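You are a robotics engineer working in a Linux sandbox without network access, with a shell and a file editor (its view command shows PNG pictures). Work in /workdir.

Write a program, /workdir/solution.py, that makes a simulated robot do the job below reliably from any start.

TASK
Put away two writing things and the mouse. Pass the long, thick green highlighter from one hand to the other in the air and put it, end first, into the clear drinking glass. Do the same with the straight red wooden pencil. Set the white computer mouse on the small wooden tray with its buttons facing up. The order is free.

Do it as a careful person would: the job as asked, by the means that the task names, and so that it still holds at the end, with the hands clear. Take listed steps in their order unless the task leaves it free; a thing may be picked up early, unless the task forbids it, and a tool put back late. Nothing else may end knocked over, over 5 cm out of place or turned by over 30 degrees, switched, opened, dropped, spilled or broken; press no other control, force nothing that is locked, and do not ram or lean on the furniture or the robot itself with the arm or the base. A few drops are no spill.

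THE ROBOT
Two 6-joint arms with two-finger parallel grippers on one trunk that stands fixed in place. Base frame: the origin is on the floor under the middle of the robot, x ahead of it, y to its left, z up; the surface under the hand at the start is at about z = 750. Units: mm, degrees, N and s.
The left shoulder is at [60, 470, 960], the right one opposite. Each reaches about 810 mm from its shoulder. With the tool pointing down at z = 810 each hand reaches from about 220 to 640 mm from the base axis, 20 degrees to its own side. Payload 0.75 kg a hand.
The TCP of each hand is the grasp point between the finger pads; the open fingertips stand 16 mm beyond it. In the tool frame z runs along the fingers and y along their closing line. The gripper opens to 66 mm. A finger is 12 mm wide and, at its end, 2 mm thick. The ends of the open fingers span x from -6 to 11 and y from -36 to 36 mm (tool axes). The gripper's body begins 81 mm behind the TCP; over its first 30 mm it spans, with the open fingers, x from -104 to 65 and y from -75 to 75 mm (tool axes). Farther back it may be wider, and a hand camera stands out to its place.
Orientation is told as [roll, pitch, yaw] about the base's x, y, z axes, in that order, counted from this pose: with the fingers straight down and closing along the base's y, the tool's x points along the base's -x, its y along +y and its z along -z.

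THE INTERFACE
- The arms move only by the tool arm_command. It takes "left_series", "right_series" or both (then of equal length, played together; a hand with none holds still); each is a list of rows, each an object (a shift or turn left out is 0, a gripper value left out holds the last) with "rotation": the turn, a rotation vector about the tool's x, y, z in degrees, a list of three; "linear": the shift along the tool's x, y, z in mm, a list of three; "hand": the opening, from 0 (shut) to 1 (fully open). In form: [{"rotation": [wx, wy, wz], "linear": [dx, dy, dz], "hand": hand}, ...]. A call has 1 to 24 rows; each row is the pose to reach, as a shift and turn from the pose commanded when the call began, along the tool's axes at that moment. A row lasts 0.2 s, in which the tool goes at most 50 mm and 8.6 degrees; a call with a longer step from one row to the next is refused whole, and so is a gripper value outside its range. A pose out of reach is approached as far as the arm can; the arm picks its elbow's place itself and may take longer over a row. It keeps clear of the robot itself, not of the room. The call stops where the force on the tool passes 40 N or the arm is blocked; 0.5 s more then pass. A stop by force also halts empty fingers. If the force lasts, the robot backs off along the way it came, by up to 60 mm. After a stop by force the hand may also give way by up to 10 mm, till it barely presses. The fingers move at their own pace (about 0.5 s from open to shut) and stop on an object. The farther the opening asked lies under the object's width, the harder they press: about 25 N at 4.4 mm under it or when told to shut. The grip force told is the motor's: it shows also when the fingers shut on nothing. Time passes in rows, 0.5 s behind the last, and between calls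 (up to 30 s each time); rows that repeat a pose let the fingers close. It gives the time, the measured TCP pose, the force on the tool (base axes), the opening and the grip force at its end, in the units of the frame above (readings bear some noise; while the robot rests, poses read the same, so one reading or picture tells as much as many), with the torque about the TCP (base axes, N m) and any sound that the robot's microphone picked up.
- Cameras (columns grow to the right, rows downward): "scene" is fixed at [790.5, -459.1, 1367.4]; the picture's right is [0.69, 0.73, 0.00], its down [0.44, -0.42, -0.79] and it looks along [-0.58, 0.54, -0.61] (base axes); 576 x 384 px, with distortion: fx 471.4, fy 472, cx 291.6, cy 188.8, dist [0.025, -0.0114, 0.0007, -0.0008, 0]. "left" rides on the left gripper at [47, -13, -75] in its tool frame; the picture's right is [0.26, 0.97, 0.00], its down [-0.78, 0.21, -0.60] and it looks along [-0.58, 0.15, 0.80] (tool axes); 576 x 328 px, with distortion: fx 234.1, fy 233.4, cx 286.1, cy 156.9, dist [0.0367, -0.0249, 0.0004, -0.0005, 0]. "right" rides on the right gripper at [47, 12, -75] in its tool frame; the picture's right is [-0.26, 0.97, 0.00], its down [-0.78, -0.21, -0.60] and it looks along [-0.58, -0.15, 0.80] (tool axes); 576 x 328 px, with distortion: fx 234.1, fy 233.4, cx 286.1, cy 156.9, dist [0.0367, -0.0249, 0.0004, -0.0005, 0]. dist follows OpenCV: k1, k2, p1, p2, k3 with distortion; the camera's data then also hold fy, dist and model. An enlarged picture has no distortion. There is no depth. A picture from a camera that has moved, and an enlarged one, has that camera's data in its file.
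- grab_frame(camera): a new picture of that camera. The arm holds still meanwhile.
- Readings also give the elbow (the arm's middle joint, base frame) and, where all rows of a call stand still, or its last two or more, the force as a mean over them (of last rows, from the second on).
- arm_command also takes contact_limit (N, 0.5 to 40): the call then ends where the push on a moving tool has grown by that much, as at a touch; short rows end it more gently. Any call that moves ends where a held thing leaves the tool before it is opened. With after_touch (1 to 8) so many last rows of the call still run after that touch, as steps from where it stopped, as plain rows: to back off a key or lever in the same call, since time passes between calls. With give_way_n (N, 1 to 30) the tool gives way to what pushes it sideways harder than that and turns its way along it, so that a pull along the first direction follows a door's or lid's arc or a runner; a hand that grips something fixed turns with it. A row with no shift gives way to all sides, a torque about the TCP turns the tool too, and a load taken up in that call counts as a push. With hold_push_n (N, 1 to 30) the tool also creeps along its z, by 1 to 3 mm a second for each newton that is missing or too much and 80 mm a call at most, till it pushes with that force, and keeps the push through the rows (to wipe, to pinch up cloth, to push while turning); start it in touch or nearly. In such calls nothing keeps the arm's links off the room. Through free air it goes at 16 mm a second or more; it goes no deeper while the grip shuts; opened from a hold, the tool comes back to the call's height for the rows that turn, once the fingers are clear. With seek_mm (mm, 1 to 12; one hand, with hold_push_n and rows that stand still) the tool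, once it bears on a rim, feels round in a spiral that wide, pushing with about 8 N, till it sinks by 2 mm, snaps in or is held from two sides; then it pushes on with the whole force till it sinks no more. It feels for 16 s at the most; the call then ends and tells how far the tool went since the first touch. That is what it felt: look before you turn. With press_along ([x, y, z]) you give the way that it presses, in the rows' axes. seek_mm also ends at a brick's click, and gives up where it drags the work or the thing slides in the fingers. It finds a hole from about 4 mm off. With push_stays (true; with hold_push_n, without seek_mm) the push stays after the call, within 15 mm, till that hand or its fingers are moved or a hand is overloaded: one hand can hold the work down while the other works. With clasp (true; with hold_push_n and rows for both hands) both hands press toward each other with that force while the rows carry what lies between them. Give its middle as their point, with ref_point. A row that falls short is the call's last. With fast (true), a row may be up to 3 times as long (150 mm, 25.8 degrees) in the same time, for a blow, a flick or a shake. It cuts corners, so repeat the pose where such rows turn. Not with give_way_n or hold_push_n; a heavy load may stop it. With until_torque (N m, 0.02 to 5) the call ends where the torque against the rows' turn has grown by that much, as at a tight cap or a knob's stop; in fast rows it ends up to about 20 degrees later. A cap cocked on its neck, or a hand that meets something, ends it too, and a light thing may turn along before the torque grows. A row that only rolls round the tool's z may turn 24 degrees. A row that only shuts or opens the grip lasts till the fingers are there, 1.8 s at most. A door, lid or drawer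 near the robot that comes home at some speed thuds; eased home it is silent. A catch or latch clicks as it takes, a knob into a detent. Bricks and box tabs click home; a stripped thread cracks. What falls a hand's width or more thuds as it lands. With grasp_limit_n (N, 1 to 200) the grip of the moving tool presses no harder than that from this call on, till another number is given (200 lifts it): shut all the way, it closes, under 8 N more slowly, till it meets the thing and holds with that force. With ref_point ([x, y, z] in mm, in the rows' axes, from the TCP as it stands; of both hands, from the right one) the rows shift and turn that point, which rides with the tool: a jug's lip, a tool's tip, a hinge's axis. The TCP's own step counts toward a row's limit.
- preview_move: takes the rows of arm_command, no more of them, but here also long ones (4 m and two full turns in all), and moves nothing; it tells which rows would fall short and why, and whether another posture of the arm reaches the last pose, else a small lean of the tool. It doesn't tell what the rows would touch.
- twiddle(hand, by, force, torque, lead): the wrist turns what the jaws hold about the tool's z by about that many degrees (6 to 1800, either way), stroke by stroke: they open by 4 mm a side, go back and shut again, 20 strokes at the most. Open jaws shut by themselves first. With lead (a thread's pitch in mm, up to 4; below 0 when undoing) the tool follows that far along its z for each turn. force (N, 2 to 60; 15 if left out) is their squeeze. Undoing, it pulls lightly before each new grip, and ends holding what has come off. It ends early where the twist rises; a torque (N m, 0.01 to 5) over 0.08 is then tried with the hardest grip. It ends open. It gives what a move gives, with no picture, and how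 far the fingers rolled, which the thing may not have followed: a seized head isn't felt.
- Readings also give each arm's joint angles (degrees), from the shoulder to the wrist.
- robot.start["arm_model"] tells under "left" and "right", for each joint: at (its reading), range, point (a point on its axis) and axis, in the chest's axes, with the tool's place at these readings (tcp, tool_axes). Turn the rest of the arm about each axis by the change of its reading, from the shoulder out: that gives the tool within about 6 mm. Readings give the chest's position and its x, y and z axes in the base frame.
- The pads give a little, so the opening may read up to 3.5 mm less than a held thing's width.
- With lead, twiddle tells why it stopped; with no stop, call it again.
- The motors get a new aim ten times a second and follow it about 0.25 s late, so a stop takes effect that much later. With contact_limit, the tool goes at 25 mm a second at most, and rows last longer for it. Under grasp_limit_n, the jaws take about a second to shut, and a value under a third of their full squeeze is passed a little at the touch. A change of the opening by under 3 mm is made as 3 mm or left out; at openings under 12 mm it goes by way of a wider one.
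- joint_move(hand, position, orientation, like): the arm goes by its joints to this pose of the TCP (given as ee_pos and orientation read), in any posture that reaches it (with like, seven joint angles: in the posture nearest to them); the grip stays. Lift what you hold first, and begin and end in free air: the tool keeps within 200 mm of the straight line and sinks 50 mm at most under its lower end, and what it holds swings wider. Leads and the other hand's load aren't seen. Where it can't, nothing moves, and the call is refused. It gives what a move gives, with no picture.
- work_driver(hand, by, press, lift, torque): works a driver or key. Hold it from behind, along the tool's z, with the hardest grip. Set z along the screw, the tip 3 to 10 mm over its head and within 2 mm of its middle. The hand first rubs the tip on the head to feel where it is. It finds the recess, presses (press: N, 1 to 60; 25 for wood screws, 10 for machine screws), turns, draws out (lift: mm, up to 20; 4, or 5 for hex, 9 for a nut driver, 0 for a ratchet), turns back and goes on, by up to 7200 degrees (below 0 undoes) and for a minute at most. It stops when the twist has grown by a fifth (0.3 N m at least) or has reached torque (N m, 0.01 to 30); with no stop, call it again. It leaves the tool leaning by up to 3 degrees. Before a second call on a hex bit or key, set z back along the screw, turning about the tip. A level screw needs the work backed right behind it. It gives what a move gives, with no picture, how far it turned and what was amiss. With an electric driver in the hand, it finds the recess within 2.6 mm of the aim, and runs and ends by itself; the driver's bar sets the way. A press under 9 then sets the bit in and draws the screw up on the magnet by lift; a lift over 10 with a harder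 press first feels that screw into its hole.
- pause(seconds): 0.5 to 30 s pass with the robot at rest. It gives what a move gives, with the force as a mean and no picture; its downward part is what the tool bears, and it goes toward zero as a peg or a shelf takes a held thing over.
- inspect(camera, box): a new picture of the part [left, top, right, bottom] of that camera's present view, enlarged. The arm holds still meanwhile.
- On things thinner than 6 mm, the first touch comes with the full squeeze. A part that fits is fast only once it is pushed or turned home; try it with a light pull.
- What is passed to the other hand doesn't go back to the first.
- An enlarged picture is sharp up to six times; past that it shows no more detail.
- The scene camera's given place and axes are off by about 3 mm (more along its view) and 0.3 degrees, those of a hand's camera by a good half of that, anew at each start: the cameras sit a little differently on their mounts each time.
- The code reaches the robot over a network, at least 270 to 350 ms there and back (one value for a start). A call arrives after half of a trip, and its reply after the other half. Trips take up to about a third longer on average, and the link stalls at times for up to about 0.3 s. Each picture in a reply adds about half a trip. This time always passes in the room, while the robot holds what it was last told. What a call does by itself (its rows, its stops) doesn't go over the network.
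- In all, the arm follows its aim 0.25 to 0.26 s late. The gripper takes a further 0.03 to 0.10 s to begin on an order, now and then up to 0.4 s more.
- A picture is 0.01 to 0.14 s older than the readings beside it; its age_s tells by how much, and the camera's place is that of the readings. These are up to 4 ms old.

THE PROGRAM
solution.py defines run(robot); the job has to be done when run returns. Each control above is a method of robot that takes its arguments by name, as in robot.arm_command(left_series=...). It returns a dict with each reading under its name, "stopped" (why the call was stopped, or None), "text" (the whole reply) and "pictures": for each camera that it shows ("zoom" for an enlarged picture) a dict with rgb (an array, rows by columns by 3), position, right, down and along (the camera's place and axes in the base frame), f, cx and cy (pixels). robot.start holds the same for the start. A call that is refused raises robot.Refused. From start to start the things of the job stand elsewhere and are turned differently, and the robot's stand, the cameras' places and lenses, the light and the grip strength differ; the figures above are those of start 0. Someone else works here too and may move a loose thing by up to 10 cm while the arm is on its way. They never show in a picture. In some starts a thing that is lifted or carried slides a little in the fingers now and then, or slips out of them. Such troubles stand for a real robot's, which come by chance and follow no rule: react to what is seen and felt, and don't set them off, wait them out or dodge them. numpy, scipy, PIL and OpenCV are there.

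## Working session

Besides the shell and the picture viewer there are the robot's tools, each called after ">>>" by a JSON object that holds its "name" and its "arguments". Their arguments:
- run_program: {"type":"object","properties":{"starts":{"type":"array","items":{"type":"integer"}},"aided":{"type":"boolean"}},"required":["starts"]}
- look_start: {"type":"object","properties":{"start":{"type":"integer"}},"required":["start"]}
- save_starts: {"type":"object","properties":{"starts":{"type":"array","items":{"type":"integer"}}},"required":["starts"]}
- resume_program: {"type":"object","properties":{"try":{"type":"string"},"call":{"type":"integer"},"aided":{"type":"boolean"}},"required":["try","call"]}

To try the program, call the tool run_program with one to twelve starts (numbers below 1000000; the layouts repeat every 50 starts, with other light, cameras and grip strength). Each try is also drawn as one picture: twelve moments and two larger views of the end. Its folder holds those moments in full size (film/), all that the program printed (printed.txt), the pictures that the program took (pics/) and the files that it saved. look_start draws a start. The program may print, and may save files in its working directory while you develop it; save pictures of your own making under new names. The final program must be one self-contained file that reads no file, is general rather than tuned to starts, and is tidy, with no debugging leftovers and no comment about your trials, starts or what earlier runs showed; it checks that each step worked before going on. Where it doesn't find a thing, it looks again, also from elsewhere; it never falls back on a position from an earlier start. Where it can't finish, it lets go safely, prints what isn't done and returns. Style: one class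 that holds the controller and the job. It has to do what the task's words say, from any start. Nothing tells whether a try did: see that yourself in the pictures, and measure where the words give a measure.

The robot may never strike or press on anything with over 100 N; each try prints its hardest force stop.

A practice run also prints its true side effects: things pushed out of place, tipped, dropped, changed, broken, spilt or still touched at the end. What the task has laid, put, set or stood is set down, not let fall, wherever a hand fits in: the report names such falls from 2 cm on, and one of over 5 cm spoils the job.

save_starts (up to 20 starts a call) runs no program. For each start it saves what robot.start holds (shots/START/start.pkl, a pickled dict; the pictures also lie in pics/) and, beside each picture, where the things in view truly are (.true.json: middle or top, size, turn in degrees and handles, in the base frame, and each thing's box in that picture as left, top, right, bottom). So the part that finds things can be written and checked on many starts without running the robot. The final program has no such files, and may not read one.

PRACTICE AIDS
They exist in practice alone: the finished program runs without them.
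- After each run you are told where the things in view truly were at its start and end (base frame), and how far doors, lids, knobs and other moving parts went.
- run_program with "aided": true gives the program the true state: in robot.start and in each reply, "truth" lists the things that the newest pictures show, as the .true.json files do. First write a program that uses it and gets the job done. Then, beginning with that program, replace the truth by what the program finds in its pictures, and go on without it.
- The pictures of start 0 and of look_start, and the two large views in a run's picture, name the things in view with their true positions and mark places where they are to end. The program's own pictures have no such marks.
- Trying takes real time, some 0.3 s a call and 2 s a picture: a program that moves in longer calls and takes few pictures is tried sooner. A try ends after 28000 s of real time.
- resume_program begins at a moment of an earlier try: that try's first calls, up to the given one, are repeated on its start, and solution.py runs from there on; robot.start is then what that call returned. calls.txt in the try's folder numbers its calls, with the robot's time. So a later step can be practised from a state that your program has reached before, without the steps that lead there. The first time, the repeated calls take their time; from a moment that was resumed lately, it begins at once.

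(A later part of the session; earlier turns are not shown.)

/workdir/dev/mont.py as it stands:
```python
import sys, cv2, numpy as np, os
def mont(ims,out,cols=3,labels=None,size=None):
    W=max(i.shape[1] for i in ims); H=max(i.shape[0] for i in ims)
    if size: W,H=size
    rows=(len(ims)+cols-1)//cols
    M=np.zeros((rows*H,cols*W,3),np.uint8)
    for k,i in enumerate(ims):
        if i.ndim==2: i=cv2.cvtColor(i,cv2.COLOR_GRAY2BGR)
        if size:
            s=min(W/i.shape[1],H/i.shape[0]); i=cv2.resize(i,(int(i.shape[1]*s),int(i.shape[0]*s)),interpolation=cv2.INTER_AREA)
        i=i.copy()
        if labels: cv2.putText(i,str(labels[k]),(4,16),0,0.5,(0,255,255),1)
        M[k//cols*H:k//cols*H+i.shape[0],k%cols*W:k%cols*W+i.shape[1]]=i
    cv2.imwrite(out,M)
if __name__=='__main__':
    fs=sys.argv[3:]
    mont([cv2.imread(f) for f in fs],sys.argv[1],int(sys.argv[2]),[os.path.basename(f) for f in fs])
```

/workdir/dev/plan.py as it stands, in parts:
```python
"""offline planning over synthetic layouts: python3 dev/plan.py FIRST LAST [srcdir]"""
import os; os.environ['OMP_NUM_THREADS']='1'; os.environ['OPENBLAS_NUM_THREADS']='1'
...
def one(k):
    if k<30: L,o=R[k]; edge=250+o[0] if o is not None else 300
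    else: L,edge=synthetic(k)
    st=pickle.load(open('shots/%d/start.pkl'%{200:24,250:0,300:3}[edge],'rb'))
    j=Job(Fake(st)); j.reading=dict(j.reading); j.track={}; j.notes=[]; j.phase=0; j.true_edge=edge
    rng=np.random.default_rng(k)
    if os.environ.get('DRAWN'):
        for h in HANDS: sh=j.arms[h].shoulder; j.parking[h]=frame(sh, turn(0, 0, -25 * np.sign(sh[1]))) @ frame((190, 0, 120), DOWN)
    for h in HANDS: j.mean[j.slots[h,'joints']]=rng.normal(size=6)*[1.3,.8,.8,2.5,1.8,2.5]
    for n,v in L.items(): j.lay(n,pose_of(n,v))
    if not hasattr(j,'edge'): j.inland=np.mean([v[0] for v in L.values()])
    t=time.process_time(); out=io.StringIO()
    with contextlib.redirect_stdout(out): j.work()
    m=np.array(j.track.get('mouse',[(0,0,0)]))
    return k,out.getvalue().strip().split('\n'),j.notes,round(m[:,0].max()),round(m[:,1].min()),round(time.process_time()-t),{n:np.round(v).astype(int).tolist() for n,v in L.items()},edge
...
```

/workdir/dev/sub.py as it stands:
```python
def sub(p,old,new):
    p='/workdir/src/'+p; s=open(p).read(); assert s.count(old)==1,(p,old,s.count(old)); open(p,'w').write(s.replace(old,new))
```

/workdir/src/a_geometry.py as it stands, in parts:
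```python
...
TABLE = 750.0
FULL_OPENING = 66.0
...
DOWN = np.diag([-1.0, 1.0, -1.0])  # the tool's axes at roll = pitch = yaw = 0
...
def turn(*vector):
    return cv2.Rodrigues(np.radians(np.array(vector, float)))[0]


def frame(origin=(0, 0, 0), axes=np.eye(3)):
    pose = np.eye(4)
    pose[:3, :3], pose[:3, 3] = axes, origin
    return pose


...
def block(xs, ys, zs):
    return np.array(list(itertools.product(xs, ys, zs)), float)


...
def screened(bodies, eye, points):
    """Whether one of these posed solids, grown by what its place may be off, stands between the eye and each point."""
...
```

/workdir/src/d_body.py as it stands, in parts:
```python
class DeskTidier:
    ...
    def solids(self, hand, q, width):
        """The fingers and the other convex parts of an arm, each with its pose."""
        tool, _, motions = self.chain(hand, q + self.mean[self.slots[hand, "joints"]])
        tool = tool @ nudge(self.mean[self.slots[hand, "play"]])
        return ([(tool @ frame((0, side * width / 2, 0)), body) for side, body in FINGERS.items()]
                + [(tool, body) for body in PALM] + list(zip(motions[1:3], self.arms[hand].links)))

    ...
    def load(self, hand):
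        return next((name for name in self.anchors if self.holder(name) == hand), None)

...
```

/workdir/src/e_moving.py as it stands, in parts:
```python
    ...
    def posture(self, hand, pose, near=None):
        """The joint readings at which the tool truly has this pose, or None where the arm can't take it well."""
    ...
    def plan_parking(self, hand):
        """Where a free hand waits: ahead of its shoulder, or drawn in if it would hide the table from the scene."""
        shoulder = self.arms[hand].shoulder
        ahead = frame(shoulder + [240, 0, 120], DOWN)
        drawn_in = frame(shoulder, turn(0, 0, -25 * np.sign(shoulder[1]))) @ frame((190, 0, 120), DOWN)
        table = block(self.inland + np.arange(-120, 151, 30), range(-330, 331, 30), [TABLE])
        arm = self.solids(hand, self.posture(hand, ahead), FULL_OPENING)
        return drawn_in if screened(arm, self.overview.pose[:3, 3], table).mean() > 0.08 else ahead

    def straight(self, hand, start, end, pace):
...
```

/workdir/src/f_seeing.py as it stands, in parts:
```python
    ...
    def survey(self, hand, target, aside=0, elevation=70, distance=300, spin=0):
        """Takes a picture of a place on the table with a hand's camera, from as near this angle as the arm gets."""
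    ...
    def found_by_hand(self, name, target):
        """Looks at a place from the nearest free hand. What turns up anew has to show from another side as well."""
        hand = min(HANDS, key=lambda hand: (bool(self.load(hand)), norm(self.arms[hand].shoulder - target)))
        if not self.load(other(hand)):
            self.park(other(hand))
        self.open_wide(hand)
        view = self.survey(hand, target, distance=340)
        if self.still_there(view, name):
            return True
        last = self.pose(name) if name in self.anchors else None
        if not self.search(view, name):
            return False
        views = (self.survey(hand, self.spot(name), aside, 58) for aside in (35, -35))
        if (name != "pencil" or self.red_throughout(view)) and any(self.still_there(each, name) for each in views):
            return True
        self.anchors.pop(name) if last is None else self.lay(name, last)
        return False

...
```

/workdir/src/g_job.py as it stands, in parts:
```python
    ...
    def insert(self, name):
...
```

```bash
cd /workdir; sed -n 1,150p runs/035_start378/dbg.txt | cut -c1-190
```

```text
[4 4s]   adopt highlighter scene True  [434.   90.  758.5] sup 0.99 (array([434.4,  89.4, 758.5]), [-0.55, -0.83, 0.0])
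[5 4s]   adopt pencil scene False  [300. 254. 754.] sup 1.00 
[6 4s]   adopt pencil scene False  [ 286. -180.  754.] sup 0.29 
[7 4s]   adopt pencil scene False  [332. 212. 754.] sup 0.30 
[8 4s]   adopt pencil scene False  [266. 296. 754.] sup 0.75 
[9 4s]   adopt mouse scene True  [348. -66. 750.] sup 0.99 (array([350.2, -64.7, 750. ]), [0.47, 0.88, -0.0])
[10 4s]   adopt tray scene True  [ 306. -216.  750.] sup 0.97 (array([ 307.1, -214.3,  750. ]), [0.87, 0.5, -0.0])
[11 4s]   adopt glass scene True  [ 486. -244.  750.] sup 1.00 (array([ 485.2, -244.9,  750. ]), [1.0, 0.02, 0.0])
[13 18s] travel left [ 322.7   34.3 1006.5] miss [-1.2 -0.  -0.8] [0.2 0.3 0.1] q [59 24 67  0 80 -2] w 66.0 F [-10.5, 19.9, -7.0] cpu 0.1
[14 18s]   see left sur 6 glas 0.77[-7.4 10.1 -2.5] high 0.99[-9.2 13.6 -7.6] left 0.91 mous 1.00[-6.6 12.9  0.4] tray 1.00[-4.3 12.   6.2]
[15 24s] travel left [314.4 -28.7 949.1] miss [ 0.1 -2.5 -1. ] [ 0.  -0.3  0. ] q [ 72  38  58 -25  76 -42] w 66.0 F [-8.0, 23.2, -2.7] cpu 0.0
[16 24s]   see left sur 4 left 0.90 mous 0.96[0.3 2.2 0.4] tray 0.96[0.4 2.  0.6]
[17 29s] travel left [378.8  47.7 936.4] miss [ 0.8  0.4 -0.6] [ 0.1 -0.   0.1] q [ 50  24  83  10  54 -70] w 66.0 F [11.6, -13.5, -1.4] cpu 0.0
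[18 29s]   see left sur 0 left 0.78 mous 0.93[-0.3  0.6  0.1] tray 0.97[-0.3  0.7 -0. ]
[20 37s] travel left [342.3  12.9 925.2] miss [ 0.7 -1.  -0.9] [-0.1  0.  -0.1] q [58 44 49  2 90 16] w 66.0 F [-15.8, 26.1, -5.6] cpu 0.1
[21 37s]   see left sur 3 glas 1.00[ 0.5 -0.6 -1.2] high 1.00[ 0.8 -0.5 -0.2] left 1.00 mous 1.00[ 0.7 -0.7 -0.9]
[22 44s] travel left [262.4   8.6 928.7] miss [-0.3  1.1 -1.1] [-0.1  0.2 -0.2] q [ 71  18  94 -16  45  80] w 66.0 F [6.1, -16.8, -1.6] cpu 0.1
[23 44s]   see left sur 2 high 0.98[1.  0.9 1. ] left 1.00 mous 0.99[0.8 0.8 0.9] tray 1.00[0.4 0.7 0.9]
[24 49s] travel left [346.6  12.9 931.8] miss [-0.4 -0.6  0.8] [0.  0.2 0.1] q [52 30 74 19 63 60] w 66.0 F [-13.8, 16.9, -3.6] cpu 0.0
[25 49s]   see left sur 3 glas 1.00[0.8 0.9 1.4] high 1.00[1.  0.6 0.3] left 1.00 mous 1.00[1.2 0.7 0.4] tray 1.00[1.3 0.8 0.7]
[27 57s] travel left [ 300.   470.1 1080.1] miss [-0.6  1.  -0.5] [-0.1 -0.3 -0. ] q [  1 -23 108  -3  93   1] w 66.0 F [1.0, -1.7, -8.7] cpu 0.1
[28 60s] travel right [ 354.  -221.  1020.6] miss [-0.5 -0.3  1.4] [ 0.  -0.  -0.1] q [40  7 89  0 87 -2] w 66.0 F [-12.3, -11.7, -8.2] cpu 0.0
[29 60s]   see right sur 9 glas 0.76[ 0.2 -4.1  4.4] mous 1.00[ 7.4 -3.6  6.2] righ 0.91 tray 1.00[ 4.9 -8.   4.6]
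[30 66s] travel right [ 359.7 -173.2  954.5] miss [ 0.5 -0.   0. ] [ 0.1 -0.1 -0.1] q [ 52  16  92 -18  75 -46] w 66.0 F [3.3, 1.2, 7.0] cpu 0.0
[31 66s]   see right sur 9 glas 0.84[ 0.6 -2.  -3.9] high 0.96[-0.1 -5.3  1.4] mous 0.95[-0.8 -4.1 -1. ] righ 1.00 tray 0.99[-1.3 -3.  -3.3]
[32 72s] travel right [ 361.4 -288.6  934.3] miss [ 0.8  0.1 -1.3] [-0.3  0.2 -0.1] q [ 23  -5 124  18  46 -85] w 66.0 F [14.3, 6.7, -0.9] cpu 0.0
[33 72s]   see right sur 4 glas 0.98[-1.5  1.8 -0.3] high 0.92[-1.2  1.7  0.6] mous 0.83[-1.4  1.8  0.1] righ 0.98 tray 0.99[-1.5  1.7 -0.4]
[35 81s] travel right [ 403.  -185.9  924.6] miss [0.9 1.2 0.2] [ 0.1  0.  -0.1] q [38 32 72  4 93 14] w 66.0 F [-17.3, -15.0, -3.8] cpu 0.1
[36 81s]   see right sur 2 glas 0.65[-0.7  0.4  0.1] mous 0.97[-0.   0.2 -0.1] righ 1.00 tray 1.00[-0.5 -0.   0.1]
[38 89s] travel right [ 264.2 -215.5  926.8] miss [0.1 0.1 0.5] [-0.   0.1 -0. ] q [ 59 -11 133 -20  40  90] w 66.0 F [7.2, 13.1, -1.2] cpu 0.1
[39 89s]   see right sur 4 glas 0.49 REJ mous 0.98[ 0.3 -1.9  1.3] righ 1.00 tray 0.99[-0.1 -1.8  0.8]
[40 95s] travel right [ 343.1 -246.2  929.6] miss [1.6 0.3 2.4] [-0.3  0.1 -0.2] q [ 27   0 120  26  53  45] w 66.0 F [-12.8, -4.0, -1.3] cpu 0.0
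[41 95s]   see right sur 1 glas 0.74[ 0.5 -0.4  0.5] mous 1.00[ 0.3 -0.1  0.5] righ 1.00 tray 0.89[ 0.6 -0.1  0.5]
[43 102s] travel right [ 232.2 -389.6 1080.1] miss [-1.  -0.4  0.8] [ 0.   0.  -0.3] q [ 25 -32 115  -1  98  -1] w 66.0 F [2.3, -0.1, -9.7] cpu 0.0
[44 102s]   see scene sur 0 high 0.99[-0.1 -0.1  0. ] mous 0.98[-0. -0. -0.]
[44 102s] DONE find ['highlighter'] cpu 0
[46 102s]   adopt pencil scene False  [304. 252. 754.] sup 0.63 
[47 102s]   adopt pencil scene False  [ 288. -182.  762.] sup 0.35 
[48 102s]   adopt pencil scene False  [334. 210. 754.] sup 0.36 
[49 102s]   adopt pencil scene False  [270. 294. 754.] sup 0.58 
[51 102s]   adopt pencil scene False  [304. 252. 754.] sup 1.00 
[52 102s]   adopt pencil scene False  [ 302. -174.  762.] sup 0.33 
[53 102s]   adopt pencil scene False  [336. 210. 754.] sup 0.35 
[54 102s]   adopt pencil scene False  [270. 294. 754.] sup 0.58 
[56 116s] travel right [371.6 -60.8 996.5] miss [ 0.2 -1.1  0.8] [ 0.2  0.3 -0.3] q [53 32 57 -1 91 -3] w 66.0 F [-15.4, -22.6, -9.3] cpu 0.0
[57 116s]   adopt pencil right False  [542. 288. 754.] sup 0.41 
[57 116s]   adopt pencil right False  [532. 242. 754.] sup 0.44 
[58 122s] travel right [ 232.2 -389.6 1080.1] miss [ 0.7  0.1 -0.9] [-0.2  0.1 -0.2] q [ 25 -31 115  -1  98  -2] w 66.0 F [10.4, 7.7, 7.1] cpu 0.0
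[59 126s] travel left [265.3 302.3 999.8] miss [-0.3 -0.9 -0.5] [ 0.1 -0.2  0.3] q [ 41 -18 120  -3  75  -2] w 66.0 F [0.8, 0.4, 7.2] cpu 0.0
[60 126s]   adopt pencil left True  [302. 250. 754.] sup 0.73 (array([304.6, 245.8, 754. ]), [-0.61, 0.79, 0.0])
[61 131s] travel left [ 300.   470.1 1080.1] miss [-0.3 -0.8  3.6] [ 0.3 -0.5 -0. ] q [  2 -22 107  -3  94   1] w 66.0 F [-10.2, -0.1, -10.5] cpu 0.0
[62 134s] travel right [ 257.  -241.6 1000.5] miss [-0.4 -0.2  2.5] [ 0.1 -0.7 -0.2] q [ 49 -11 114  -1  76  -4] w 66.0 F [-7.8, -11.0, -4.7] cpu 0.0
[63 134s]   adopt pencil right False  [ 334. -244.  762.] sup 0.34 
[63 134s]   adopt pencil right False  [ 292. -186.  762.] sup 0.45 
[64 139s] travel right [403.3 -95.7 996.5] miss [0.8 0.7 0.8] [ 0.2 -0.   0.2] q [48 30 59 -1 90 -2] w 66.0 F [-18.9, -19.2, -8.7] cpu 0.0
[65 139s]   adopt pencil right False  [530. 242. 754.] sup 0.00 
[66 142s] travel right [308.1 -63.5 996.5] miss [-1.  -0.7  0.5] [-0.1 -0.2 -0.3] q [59 22 72 -1 85 -3] w 66.0 F [10.5, 16.3, 2.6] cpu 0.0
[68 146s] travel right [ 425.  -209.9  996.5] miss [-0.2  2.4  1. ] [-0.3 -0.4 -0.3] q [36 17 80 -1 82 -3] w 66.0 F [-15.2, -10.0, -4.7] cpu 0.0
[70 150s] travel right [ 232.2 -389.6 1080.1] miss [-0.3 -0.1 -0.4] [-0.3  0.2 -0.2] q [ 25 -31 115  -1  98  -2] w 66.0 F [10.3, 7.7, 6.6] cpu 0.0
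[71 154s] travel left [424.7 210.6 995.8] miss [ 0.3 -0.7 -0.2] [0.3 0.1 0.3] q [37 17 80 -3 81 -1] w 66.0 F [-14.9, 11.7, -6.6] cpu 0.0
[72 154s]   adopt pencil left False  [692. 484. 754.] sup 0.49 
[72 154s]   adopt pencil left False  [536. 284. 754.] sup 0.49 
[72 154s]   adopt pencil left False  [546. 326. 754.] sup 0.41 
[73 160s] travel left [ 300.   470.1 1080.1] miss [-0.4  1.7 -3.2] [-0.4  0.7  0.2] q [  2 -22 108  -4  94   1] w 66.0 F [10.2, -1.2, 2.0] cpu 0.0
[74 163s] travel right [ 296.2 -218.   996.5] miss [0.8 0.1 2.7] [ 0.1 -0.5 -0.1] q [ 47  -3 105  -1  76  -3] w 66.0 F [-8.5, -11.4, -4.0] cpu 0.0
[76 167s] travel right [ 232.2 -389.6 1080.1] miss [-1.6 -0.2 -3.2] [-0.3  0.5 -0.2] q [ 25 -31 116  -1  98  -2] w 66.0 F [8.5, 5.9, 1.9] cpu 0.0
[77 171s] travel left [296.1 218.8 995.8] miss [-0.4 -2.4  3.1] [ 0.3 -0.4  0.3] q [ 49  -3 105  -3  75  -1] w 66.0 F [-8.9, 10.2, -4.3] cpu 0.0
[78 171s]   adopt pencil left False  [310. 240. 754.] sup 0.68 
[78 171s]   adopt pencil left False  [534. 282. 754.] sup 0.68 
[78 171s]   adopt pencil left False  [344. 198. 754.] sup 0.68 
[78 171s]   adopt pencil left False  [544. 328. 754.] sup 0.68 
[79 177s] travel left [ 300.   470.1 1080.1] miss [ 1.4 -0.5  0.1] [-0.3  0.   0.1] q [  2 -22 108  -4  94   1] w 66.0 F [-10.1, -0.7, -9.5] cpu 0.0
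[80 180s] travel right [ 412.4 -354.5  996.5] miss [1.  2.  1.5] [-0.4 -0.5  0.2] q [ 18   2 100  -1  77  -3] w 66.0 F [-15.6, -3.4, -3.9] cpu 0.0
[82 184s] travel right [ 232.2 -389.6 1080.1] miss [ 0.2 -0.9 -0.5] [0.2 0.3 0.2] q [ 25 -31 115  -1  98  -1] w 66.0 F [11.6, 4.2, 6.7] cpu 0.0
[83 188s] travel left [411.9 355.1 995.8] miss [ 1.2 -2.3  2.2] [ 0.2 -0.4  0.1] q [20  2 99 -3 75 -1] w 66.0 F [-12.6, 4.2, -3.6] cpu 0.0
[84 188s]   adopt pencil left False  [534. 288. 754.] sup 0.45 
[84 188s]   adopt pencil left False  [542. 330. 754.] sup 0.44 
[84 188s]   adopt pencil left False  [528. 392. 754.] sup 0.44 
[84 188s]   adopt pencil left False  [542. 436. 754.] sup 0.44 
[85 192s] travel left [ 300.   470.1 1080.1] miss [-1.1  2.1 -1.7] [-0.2  0.2  0.1] q [  1 -22 108  -4  94   1] w 66.0 F [13.4, -2.0, 5.1] cpu 0.0
[86 195s] travel right [ 278.5 -363.1  996.5] miss [-3.5  1.9  0.4] [-0.2 -0.6 -0.5] q [ 27 -23 125  -1  76  -4] w 66.0 F [0.7, 0.1, 7.5] cpu 0.0
[87 195s]   adopt pencil right False  [ 336. -242.  762.] sup 0.50 
[87 195s]   adopt pencil right False  [ 298. -180.  762.] sup 0.53 
[87 195s]   adopt pencil right False  [ 256. -204.  762.] sup 0.53 
[87 195s]   adopt pencil right False  [240.  42. 754.] sup 0.53 
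[88 198s] travel right [ 232.2 -389.6 1080.1] miss [ 0.7 -0.4  0.5] [0.1 0.1 0.4] q [ 25 -31 115  -1  98  -1] w 66.0 F [0.9, 1.7, -9.3] cpu 0.0
[89 202s] travel left [278.1 363.8 995.8] miss [-1.5  0.4  0.9] [ 0.3 -0.4  0.2] q [ 27 -23 124  -3  75  -3] w 66.0 F [0.3, 0.5, 7.8] cpu 0.0
[90 202s]   adopt pencil left False  [278. 278. 754.] sup 0.87 
[90 202s]   adopt pencil left False  [532. 284. 754.] sup 0.87 
[90 202s]   adopt pencil left False  [312. 236. 754.] sup 0.75 
[90 202s]   adopt pencil left False  [540. 326. 754.] sup 0.75 
[91 208s] travel left [430.7 135.4 995.8] miss [0.1 0.5 0.7] [-0.3  0.   0.2] q [44 28 63 -4 87  0] w 66.0 F [-17.1, 16.1, -8.6] cpu 0.0
[92 208s]   adopt pencil left False  [538. 284. 754.] sup 0.42 
[92 208s]   adopt pencil left False  [546. 326. 754.] sup 0.39 
[92 208s]   adopt pencil left False  [530. 242. 754.] sup 0.52 
[92 208s]   adopt pencil left False  [538. 384. 754.] sup 0.52 
[93 213s] travel left [320.6 367.2 999.8] miss [-1.8  0.7 -1. ] [0.  0.  0.2] q [ 23 -15 118  -3  75  -2] w 66.0 F [13.4, -7.1, 1.8] cpu 0.0
[94 213s]   adopt pencil left False  [306. 244. 754.] sup 1.00 
[94 213s]   adopt pencil left False  [532. 284. 754.] sup 1.00 
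[94 213s]   adopt pencil left False  [340. 202. 754.] sup 0.68 
[94 213s]   adopt pencil left False  [540. 326. 754.] sup 0.68 
[95 217s] travel left [ 300.   470.1 1080.1] miss [-0.1 -2.6  1.6] [ 0.3 -0.1 -0.3] q [  2 -22 108  -3  94   2] w 66.0 F [-0.2, -0.9, -9.6] cpu 0.0
[96 221s] travel right [ 326.3 -161.2 1000.5] miss [0.4 0.7 1.7] [ 0.2 -0.6 -0.3] q [49  9 91 -1 79 -3] w 66.0 F [-10.8, -13.1, -4.5] cpu 0.0
[98 226s] travel right [ 232.2 -389.6 1080.1] miss [-0.4  1.4 -3.5] [-0.2  0.4 -0.4] q [ 25 -31 116  -1  97  -1] w 66.0 F [9.1, 7.1, 4.9] cpu 0.0
[99 230s] travel left [457.7 163.7 995.8] miss [-0.9 -2.1 -0.4] [0.3 0.2 0.2] q [39 29 61 -3 88  0] w 66.0 F [-18.3, 16.1, -7.8] cpu 0.0
[100 230s]   adopt pencil left False  [538. 284. 754.] sup 0.39 
[100 230s]   adopt pencil left False  [546. 326. 754.] sup 0.39 
[100 230s]   adopt pencil left False  [528. 242. 754.] sup 0.45 
[100 230s]   adopt pencil left False  [532. 394. 754.] sup 0.86 
[101 234s] travel left [366.  138.8 995.8] miss [ 0.7  0.1 -1.9] [-0.2 -0.2 -0.3] q [49 17 79 -3 80  0] w 66.0 F [15.1, -16.3, 3.6] cpu 0.0
[102 234s]   adopt pencil left False  [536. 280. 754.] sup 0.39 
[102 234s]   adopt pencil left False  [546. 322. 754.] sup 0.37 
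[102 234s]   adopt pencil left False  [532. 390. 754.] sup 0.58 
[102 234s]   adopt pencil left False  [530. 238. 754.] sup 0.58 
[103 240s] travel left [ 300.   470.1 1080.1] miss [ 0.8 -1.3  1.5] [0.2 0.  0.2] q [  2 -22 107  -3  94   1] w 66.0 F [1.3, -2.2, -9.2] cpu 0.0
[104 244s] travel right [ 458.  -162.9  996.5] miss [0.2 1.6 1.3] [-0.3  0.2 -0.2] q [38 29 61 -1 89 -3] w 66.0 F [-20.5, -15.9, -8.3] cpu 0.0
[105 244s]   adopt pencil right False  [326. 222. 754.] sup 0.00 
[106 250s] travel right [ 232.2 -389.6 1080.1] miss [-1.3  0.5 -1.2] [-0.3  0.5 -0.4] q [ 25 -31 115  -1  98  -2] w 66.0 F [9.2, 7.0, 5.2] cpu 0.0
[107 253s] travel left [485.5 280.5 995.8] miss [-2.3  1.4  1.1] [-0.2  0.   0.2] q [26 20 75 -3 82 -1] w 66.0 F [-17.5, 8.8, -5.3] cpu 0.0
[108 253s]   adopt pencil left False  [690. 484. 754.] sup 0.57 
[108 253s]   adopt pencil left False  [536. 286. 754.] sup 0.57 
[108 253s]   adopt pencil left False  [702. 528. 754.] sup 0.57 
[108 253s]   adopt pencil left False  [544. 328. 754.] sup 0.57 
[109 258s] travel left [ 300.   470.1 1080.1] miss [-1.5 -0.3  0.1] [0.1 0.1 0.4] q [  2 -22 108  -3  94   1] w 66.0 F [13.6, -1.2, 5.7] cpu 0.0
[110 263s] travel right [ 366.2 -138.   996.5] miss [ 0.1 -0.2 -1.1] [ 0.1  0.3 -0.1] q [47 18 79 -1 82 -3] w 66.0 F [-13.1, -16.2, -6.7] cpu 0.0
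[112 268s] travel right [ 232.2 -389.6 1080.1] miss [-0.8  0.1 -0.4] [-0.2  0.1 -0.3] q [ 25 -31 115  -1  98  -2] w 66.0 F [9.9, 6.5, 6.0] cpu 0.0
[113 271s] travel left [352.1 288.1 995.8] miss [-0.1 -0.9  1.7] [ 0.3 -0.2 -0.1] q [ 33  -3 105  -3  75  -1] w 66.0 F [-11.5, 8.0, -2.9] cpu 0.0
[114 271s]   adopt pencil left False  [542. 318. 754.] sup 0.57 
[114 271s]   adopt pencil left False  [530. 270. 754.] sup 0.57 
[114 271s]   adopt pencil left False  [556. 460. 754.] sup 0.57 
[114 271s]   adopt pencil left False  [526. 406. 754.] sup 0.57 
[115 276s] travel left [ 300.   470.1 1080.1] miss [1.1 0.8 0.5] [-0.2  0.1  0.3] q [  2 -22 108  -4  94   1] w 66.0 F [1.9, -1.0, -7.9] cpu 0.0
[116 280s] travel right [ 486.  -279.9  996.5] miss [-1.1 -0.8 -0.2] [-0.3 -0.   0. ] q [24 20 75 -1 84 -3] w 66.0 F [-19.9, -8.0, -6.7] cpu 0.0
[118 285s] travel right [ 232.2 -389.6 1080.1] miss [-2.6 -0.2 -0.1] [-0.4  0.2  0.3] q [ 25 -32 115  -1  98  -1] w 66.0 F [11.1, 4.2, 6.1] cpu 0.0
[119 288s] travel left [475.9 422.5 995.8] miss [ 3.8 -3.1  3.5] [ 0.2 -0.5 -0. ] q [ 8 11 87 -3 78  0] w 66.0 F [-17.0, 3.2, -5.1] cpu 0.0
[120 288s]   adopt pencil left False  [688. 480. 754.] sup 0.66 
[120 288s]   adopt pencil left False  [532. 286. 754.] sup 0.66 
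[120 288s]   adopt pencil left False  [698. 522. 754.] sup 0.91 
[120 288s]   adopt pencil left False  [542. 330. 754.] sup 0.91 
[121 292s] travel left [ 300.   470.1 1080.1] miss [ 0.1  3.5 -0.4] [-0.1  0.6  0.3] q [  1 -22 108  -3  94   0] w 66.0 F [13.8, -1.4, 6.4] cpu 0.0
[122 296s] travel right [ 352.4 -287.4  996.5] miss [1.6 1.1 0.7] [ 0.2 -0.4 -0.3] q [ 32  -2 105  -1  76  -3] w 66.0 F [-11.5, -8.0, -3.5] cpu 0.0
[123 296s]   adopt pencil right False  [ 294. -182.  762.] sup 0.47 
[123 296s]   adopt pencil right False  [ 350. -150.  762.] sup 0.47 
[124 300s] travel right [ 232.2 -389.6 1080.1] miss [ 0.  -0.3 -2.7] [-0.3  0.1 -0.3] q [ 25 -31 116  -1  97  -2] w 66.0 F [9.9, 5.9, 6.2] cpu 0.0
[125 302s] travel left [337.4 426.2 995.8] miss [-0.1  0.   1.4] [ 0.2 -0.3  0.2] q [ 10 -15 118  -3  74  -2] w 66.0 F [0.7, 0.9, 8.8] cpu 0.0
[126 302s]   adopt pencil left False  [530. 286. 754.] sup 0.56 
[126 302s]   adopt pencil left False  [690. 478. 754.] sup 0.56 
[126 302s]   adopt pencil left False  [540. 328. 754.] sup 0.56 
[126 302s]   adopt pencil left False  [700. 520. 754.] sup 0.56 
[126 302s]   !! find ['pencil'] the pencil is nowhere to be seen
```

View /workdir/runs/035_start378/pics/003_scene.png

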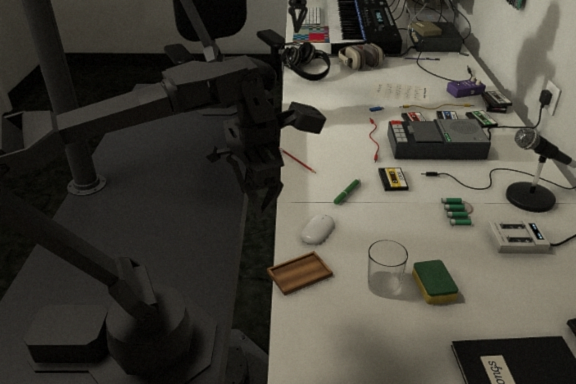

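```bash
cd /workdir; ls runs/035_start378/pics | sed -n 1,400p | tr '\n' ' ' | cut -c1-1500; R=runs/035_start378; python dev/mont.py /tmp/m.png 2 $R/pics/060_left.png $R/pics/078_left.png $R/pics/090_left.png $R/pics/094_left.png $R/fit_060.jpg $R/fit_094.jpg; sed -n 150,175p $R/dbg.txt | cut -c1-200
```

```text
000_left.json 000_left.png 000_right.json 000_right.png 000_scene.json 000_scene.png 003_scene.json 003_scene.png 004_zoom.json 004_zoom.png 005_zoom.json 005_zoom.png 006_zoom.json 006_zoom.png 007_zoom.json 007_zoom.png 008_zoom.json 008_zoom.png 009_zoom.json 009_zoom.png 011_zoom.json 011_zoom.png 012_zoom.json 012_zoom.png 016_left.json 016_left.png 019_left.json 019_left.png 022_left.json 022_left.png 026_left.json 026_left.png 029_left.json 029_left.png 032_left.json 032_left.png 037_right.json 037_right.png 041_right.json 041_right.png 044_right.json 044_right.png 048_right.json 048_right.png 052_right.json 052_right.png 055_right.json 055_right.png 059_zoom.json 059_zoom.png 060_scene.json 060_scene.png 061_zoom.json 061_zoom.png 062_zoom.json 062_zoom.png 063_zoom.json 063_zoom.png 064_zoom.json 064_zoom.png 065_scene.json 065_scene.png 066_zoom.json 066_zoom.png 067_zoom.json 067_zoom.png 068_zoom.json 068_zoom.png 069_zoom.json 069_zoom.png 070_scene.json 070_scene.png 072_right.json 072_right.png 076_left.json 076_left.png 080_right.json 080_right.png 083_right.json 083_right.png 085_right.json 085_right.png 087_right.json 087_right.png 091_left.json 091_left.png 095_right.json 095_right.png 099_left.json 099_left.png 102_right.json 102_right.png 106_left.json 106_left.png 110_right.json 110_right.png 113_left.json 113_left.png 116_left.json 116_left.png 119_left.json 119_left.png 122_right.json 122_right.png 126_left.json 126_left.png 128_left.json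 128_left.png 
[126 302s]   !! find ['pencil'] the pencil is nowhere to be seen
[126 302s]   !! prepare [] the pencil is nowhere to be seen
[127 302s]   see scene sur 1 glas 1.00[ 0.1 -0.1 -0. ] mous 1.00[ 0. -0.  0.] tray 0.98[-0.2 -0.1 -0. ]
[127 302s] DONE find ['tray'] cpu 0
[128 302s]   see scene sur 1 glas 1.00[-0. -0. -0.] high 0.99[-0.  0.  0.] mous 0.97[ 0.1  0.2 -0. ] tray 0.99[-0.  -0.1  0. ]
[128 302s] DONE find ['mouse'] cpu 0
[128 302s] DONE plan_grasp ['mouse'] cpu 0
[129 308s] travel left [ 300.   470.1 1080.1] miss [-0.9  0.5 -0.7] [-0.2  0.2 -0.2] q [  2 -22 108  -4  94   1] w 66.0 F [1.6, -0.3, -9.7] cpu 0.0
[131 314s] travel right [353.5 -67.2 811.1] miss [-0.  -0.1  1. ] [ 0.2  0.2 -0.3] q [54 40 79 -1 63 -9] w 66.0 F [-11.8, -16.5, 2.0] cpu 0.0
[132 314s]   see right sur 1 high 1.00[ 0.  -0.6 -1. ] mous 0.94[ 0.2 -0.4 -0.8]
[133 316s] grip right 66 -> 66.0 0.0
[137 322s] slide right [353.4 -67.1 788.1] miss [0.1 0.5 1.1] [-0.1 -0.2  0.1] q [54 42 80 -1 59 -9] w 66.0 F [4.7, 8.6, -6.7] cpu 0.0
[138 322s]   see right sur 0 high 0.99[ 0.3 -0.1 -0.3] mous 0.87[-0.3 -0.2 -0.2]
[143 332s] slide right [353.8 -66.7 771.1] miss [-0.3  1.   0.3] [-0.1 -0.3  0. ] q [54 44 80 -1 57 -9] w 66.0 F [-2.7, -3.6, 4.5] cpu 0.0
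[144 332s]   see right sur 0 high 1.00[ 0.  -0.1  0. ] mous 0.91[-0.2 -0.   0.1]
[145 334s] slide right [353.8 -66.5 763.6] miss [0.1 0.9 3.9] [-0.  -0.3  0.8] q [54 44 80 -1 57 -8] w 65.7 F [-6.9, -9.1, 14.7] cpu 0.0
[147 338s] grip right 0 -> 57.1 30.8
[147 338s]   attach mouse right [ 0.9  0.  17.8] [-1.0, -0.0, 0.01]
[149 340s]   see right sur 2 high 1.00[ 0.1 -0.1 -0.2] mous 0.93[ 0.3  0.2 -1.3]
[149 340s]      held mous [ 1.2  0.2 16.5] ang 179.3 
[150 340s]   see scene sur 3 glas 1.00[-0.1  0.1  0. ] mous 0.94[ 0.9  0.3 -0.8] tray 1.00[-0.  -0.2  0. ]
[150 340s]      held mous [ 0.8  0.2 17. ] ang 179.0 
[150 340s] DONE pick ['mouse', 'right'] cpu 1
[151 345s] travel right [ 311.6 -214.9  803. ] miss [ 1.7 -1.4 -2.7] [ 0.1 -0.1  0.2] q [ 46  20 119  -2  42  17] w 57.1 F [9.6, 10.9, -8.6] cpu 0.0
[153 345s]   see right sur 1 mous 0.99[ 0.8  0.1 -1.1] tray 1.00[ 0.1 -0.3 -0. ]
[153 345s]      held mous [ 1.6  0.2 15.9] ang -179.8 [ WARN:0@0.011] global loadsave.cpp:275 findDecoder imread_('runs/035_start378/pics/060_left.png'): can't open/read file: check file path/integrity
[ WARN:0@0.011] global loadsave.cpp:275 findDecoder imread_('runs/035_start378/pics/078_left.png'): can't open/read file: check file path/integrity
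[ WARN:0@0.011] global loadsave.cpp:275 findDecoder imread_('runs/035_start378/pics/090_left.png'): can't open/read file: check file path/integrity
[ WARN:0@0.011] global loadsave.cpp:275 findDecoder imread_('runs/035_start378/pics/094_left.png'): can't open/read file: check file path/integrity
Traceback (most recent call last):
  File "/workdir/dev/mont.py", line 17, in <module>
    mont([cv2.imread(f) for f in fs],sys.argv[1],int(sys.argv[2]),[os.path.basename(f) for f in fs])
    ~~~~^^^^^^^^^^^^^^^^^^^^^^^^^^^^^^^^^^^^^^^^^^^^^^^^^^^^^^^^^^^^^^^^^^^^^^^^^^^^^^^^^^^^^^^^^^^^
  File "/workdir/dev/mont.py", line 3, in mont
    W=max(i.shape[1] for i in ims); H=max(i.shape[0] for i in ims)
  File "/workdir/dev/mont.py", line 3, in <genexpr>
    W=max(i.shape[1] for i in ims); H=max(i.shape[0] for i in ims)
          ^^^^^^^
AttributeError: 'NoneType' object has no attribute 'shape'
```

View /tmp/m.png

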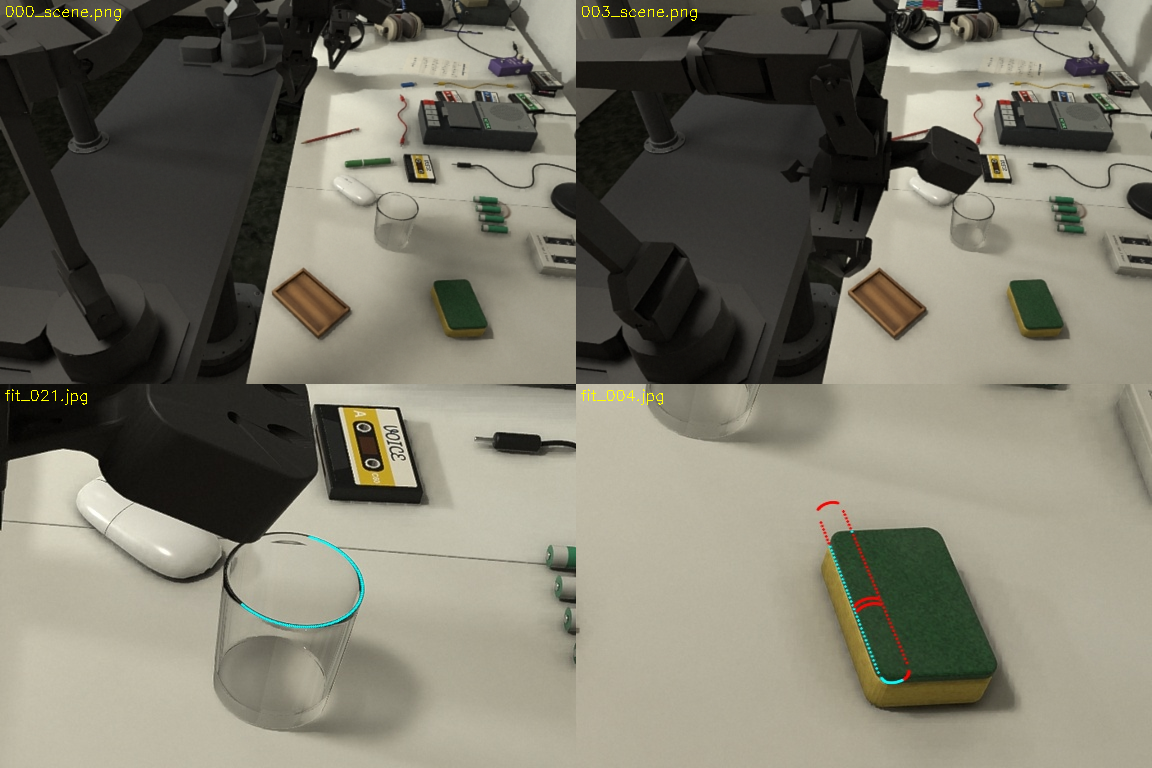

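```bash
cd /workdir; R=runs/035_start378; python dev/mont.py /tmp/m.png 2 $R/pics/076_left.png $R/fit_060.jpg $R/pics/099_left.png $R/pics/113_left.png $R/pics/119_left.png  $R/fit_094.jpg; grep -n "adopt pencil" $R/dbg.txt | tail -22 | cut -c1-160
```

```text
138:[120 288s]   adopt pencil left False  [698. 522. 754.] sup 0.91 
139:[120 288s]   adopt pencil left False  [542. 330. 754.] sup 0.91 
142:[123 296s]   adopt pencil right False  [ 294. -182.  762.] sup 0.47 
143:[123 296s]   adopt pencil right False  [ 350. -150.  762.] sup 0.47 
146:[126 302s]   adopt pencil left False  [530. 286. 754.] sup 0.56 
147:[126 302s]   adopt pencil left False  [690. 478. 754.] sup 0.56 
148:[126 302s]   adopt pencil left False  [540. 328. 754.] sup 0.56 
149:[126 302s]   adopt pencil left False  [700. 520. 754.] sup 0.56 
279:[242 500s]   adopt pencil scene False  [304. 248. 754.] sup 0.66 
280:[243 500s]   adopt pencil scene False  [272. 290. 754.] sup 0.61 
281:[244 500s]   adopt pencil scene False  [336. 206. 754.] sup 0.36 
282:[245 500s]   adopt pencil scene False  [ 320. -250.  762.] sup 0.43 
285:[251 521s]   adopt pencil scene False  [304. 248. 754.] sup 0.66 
286:[252 521s]   adopt pencil scene False  [336. 206. 754.] sup 0.35 
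287:[253 521s]   adopt pencil scene False  [272. 290. 754.] sup 0.62 
288:[254 521s]   adopt pencil scene False  [544. 318. 754.] sup 0.33 
291:[258 532s]   adopt pencil right False  [538. 286. 754.] sup 0.40 
292:[258 532s]   adopt pencil right False  [528. 242. 754.] sup 0.45 
295:[261 542s]   adopt pencil left True  [302. 250. 754.] sup 1.00 (array([299.4, 253. , 754. ]), [0.62, -0.79, -0.0])
369:[329 665s]   adopt pencil left False HOME [ 515.  -244.   835.3] sup 0.00 
372:[332 673s]   adopt pencil scene True HOME [ 515.3 -244.1  835.3] sup 0.00 (array([ 475. , -224.7,  834.2]), [-0.09, 0.59, 0.8])
382:[335 673s]   adopt pencil scene True HOME [ 515.4 -244.   835.3] sup 0.00 (array([ 475.1, -224.6,  834.1]), [-0.09, 0.59, 0.8])
```

View /tmp/m.png

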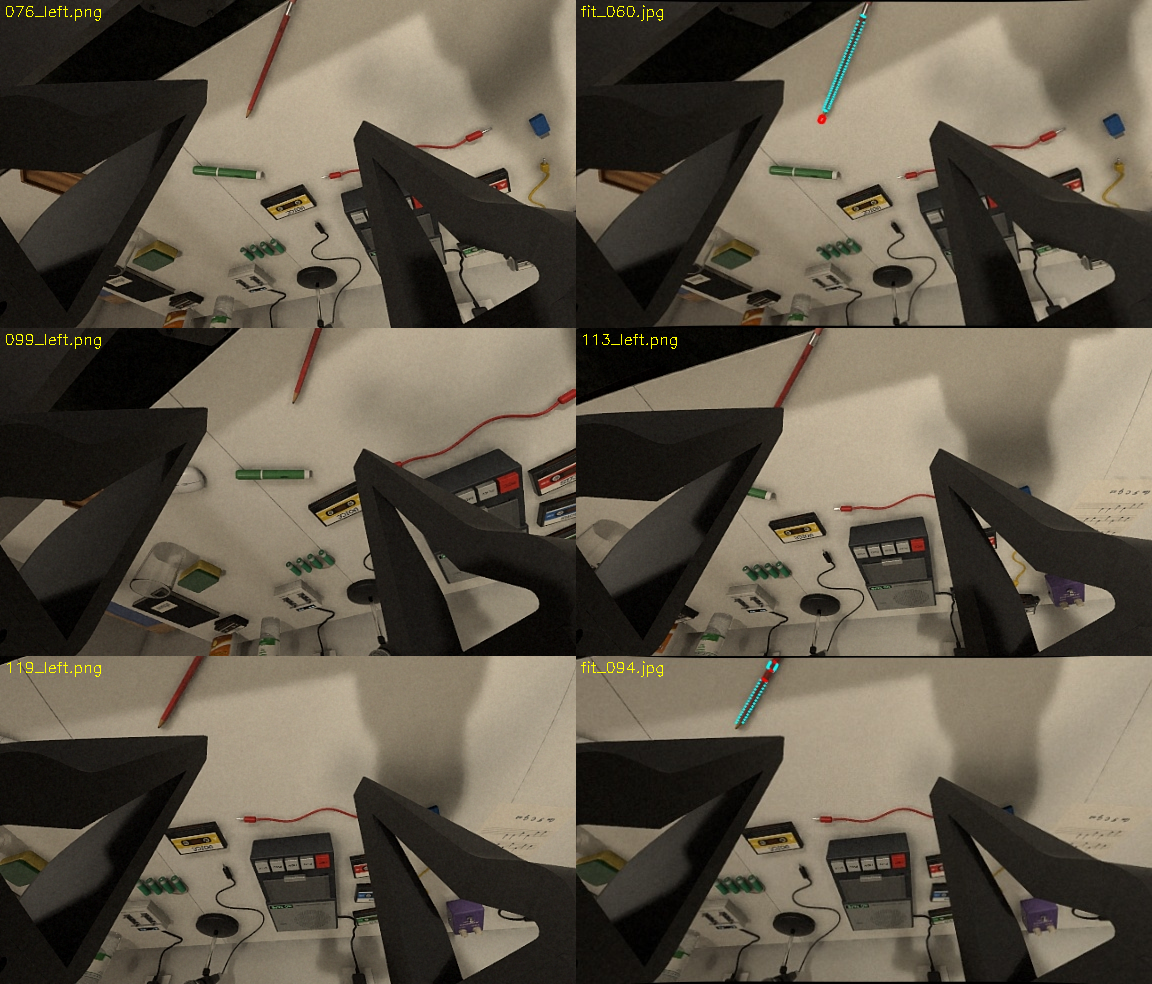

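```bash
cd /workdir; cat > /tmp/e.py <<'E'
import sys; sys.path.insert(0,'dev')
from sub import sub
sub('e_moving.py','''        """Where a free hand waits: ahead of its shoulder, or drawn in if it would hide the table from the scene."""
        shoulder = self.arms[hand].shoulder
        ahead = frame(shoulder + [240, 0, 120], DOWN)
        drawn_in = frame(shoulder, turn(0, 0, -25 * np.sign(shoulder[1]))) @ frame((190, 0, 120), DOWN)
        table = block(self.inland + np.arange(-120, 151, 30), range(-330, 331, 30), [TABLE])
        arm = self.solids(hand, self.posture(hand, ahead), FULL_OPENING)
        return drawn_in if screened(arm, self.overview.pose[:3, 3], table).mean() > 0.08 else ahead
''','''        """Where a free hand waits: ahead of its shoulder, or aside if it would hide the table from the scene camera."""
        shoulder, eye = self.arms[hand].shoulder, self.overview.pose[:3, 3]
        table = block(self.inland + np.arange(-120, 151, 30), range(-330, 331, 30), [TABLE])
        options = []
        for outward, reach in ((0, 240), (-25, 190), (50, 220)):
            pose = frame(shoulder, turn(0, 0, outward * np.sign(shoulder[1]))) @ frame((reach, 0, 120), DOWN)
            covered = screened(self.solids(hand, self.posture(hand, pose), FULL_OPENING), eye, table).mean()
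            options.append((covered + 0.05 * bool(outward), pose))
        return min(options, key=lambda pair: pair[0])[1]
''')
sub('f_seeing.py','''        view = self.survey(hand, target, distance=340)
''','''        view = self.survey(hand, target - (45, 0, 0), distance=340)  # the picture ends close behind its target
''')
E
python /tmp/e.py; ./build.sh; awk 'length>120' src/*.py; python - <<'E'
s=open('dev/plan.py').read()
s=s.replace("-25 * np.sign(sh[1]))) @ frame((190, 0, 120), DOWN)","50 * np.sign(sh[1]))) @ frame((220, 0, 120), DOWN)")
open('dev/plan.py','w').write(s)
E
time DRAWN=1 python dev/plan.py 0 70; python - <<'E'
import pickle
s=pickle.load(open('shots/0/start.pkl','rb')); print(s['arm_model']['left']['range'], s['arm_model']['right']['range'])
E
```

```text
1  ['aside mouse'] mouse z 47 x 20 cpu 8  250.0
2  ['aside mouse'] mouse z 38 x 91 cpu 5  250.0
13  ['aside mouse'] mouse z 38 x 39 cpu 5  300
27  ['aside mouse'] mouse z 38 x 73 cpu 6  300.0
42  ['aside mouse'] mouse z 38 x 77 cpu 4  300
60  ['aside mouse'] mouse z 48 x 61 cpu 6  250
70 done 70 high 0 aside 6 cpu 4.214285714285714
[[-175.0, 175.0], [-104.0, 70.0], [0.0, 0.0], [2.0, 178.0], [-175.0, 175.0], [-105.0, 126.0], [-175.0, 175.0]] [[-175.0, 175.0], [-104.0, 70.0], [0.0, 0.0], [2.0, 178.0], [-175.0, 175.0], [-105.0, 126.0], [-175.0, 175.0]]
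real	2m44.112s
user	5m8.843s
sys	0m0.787s
```

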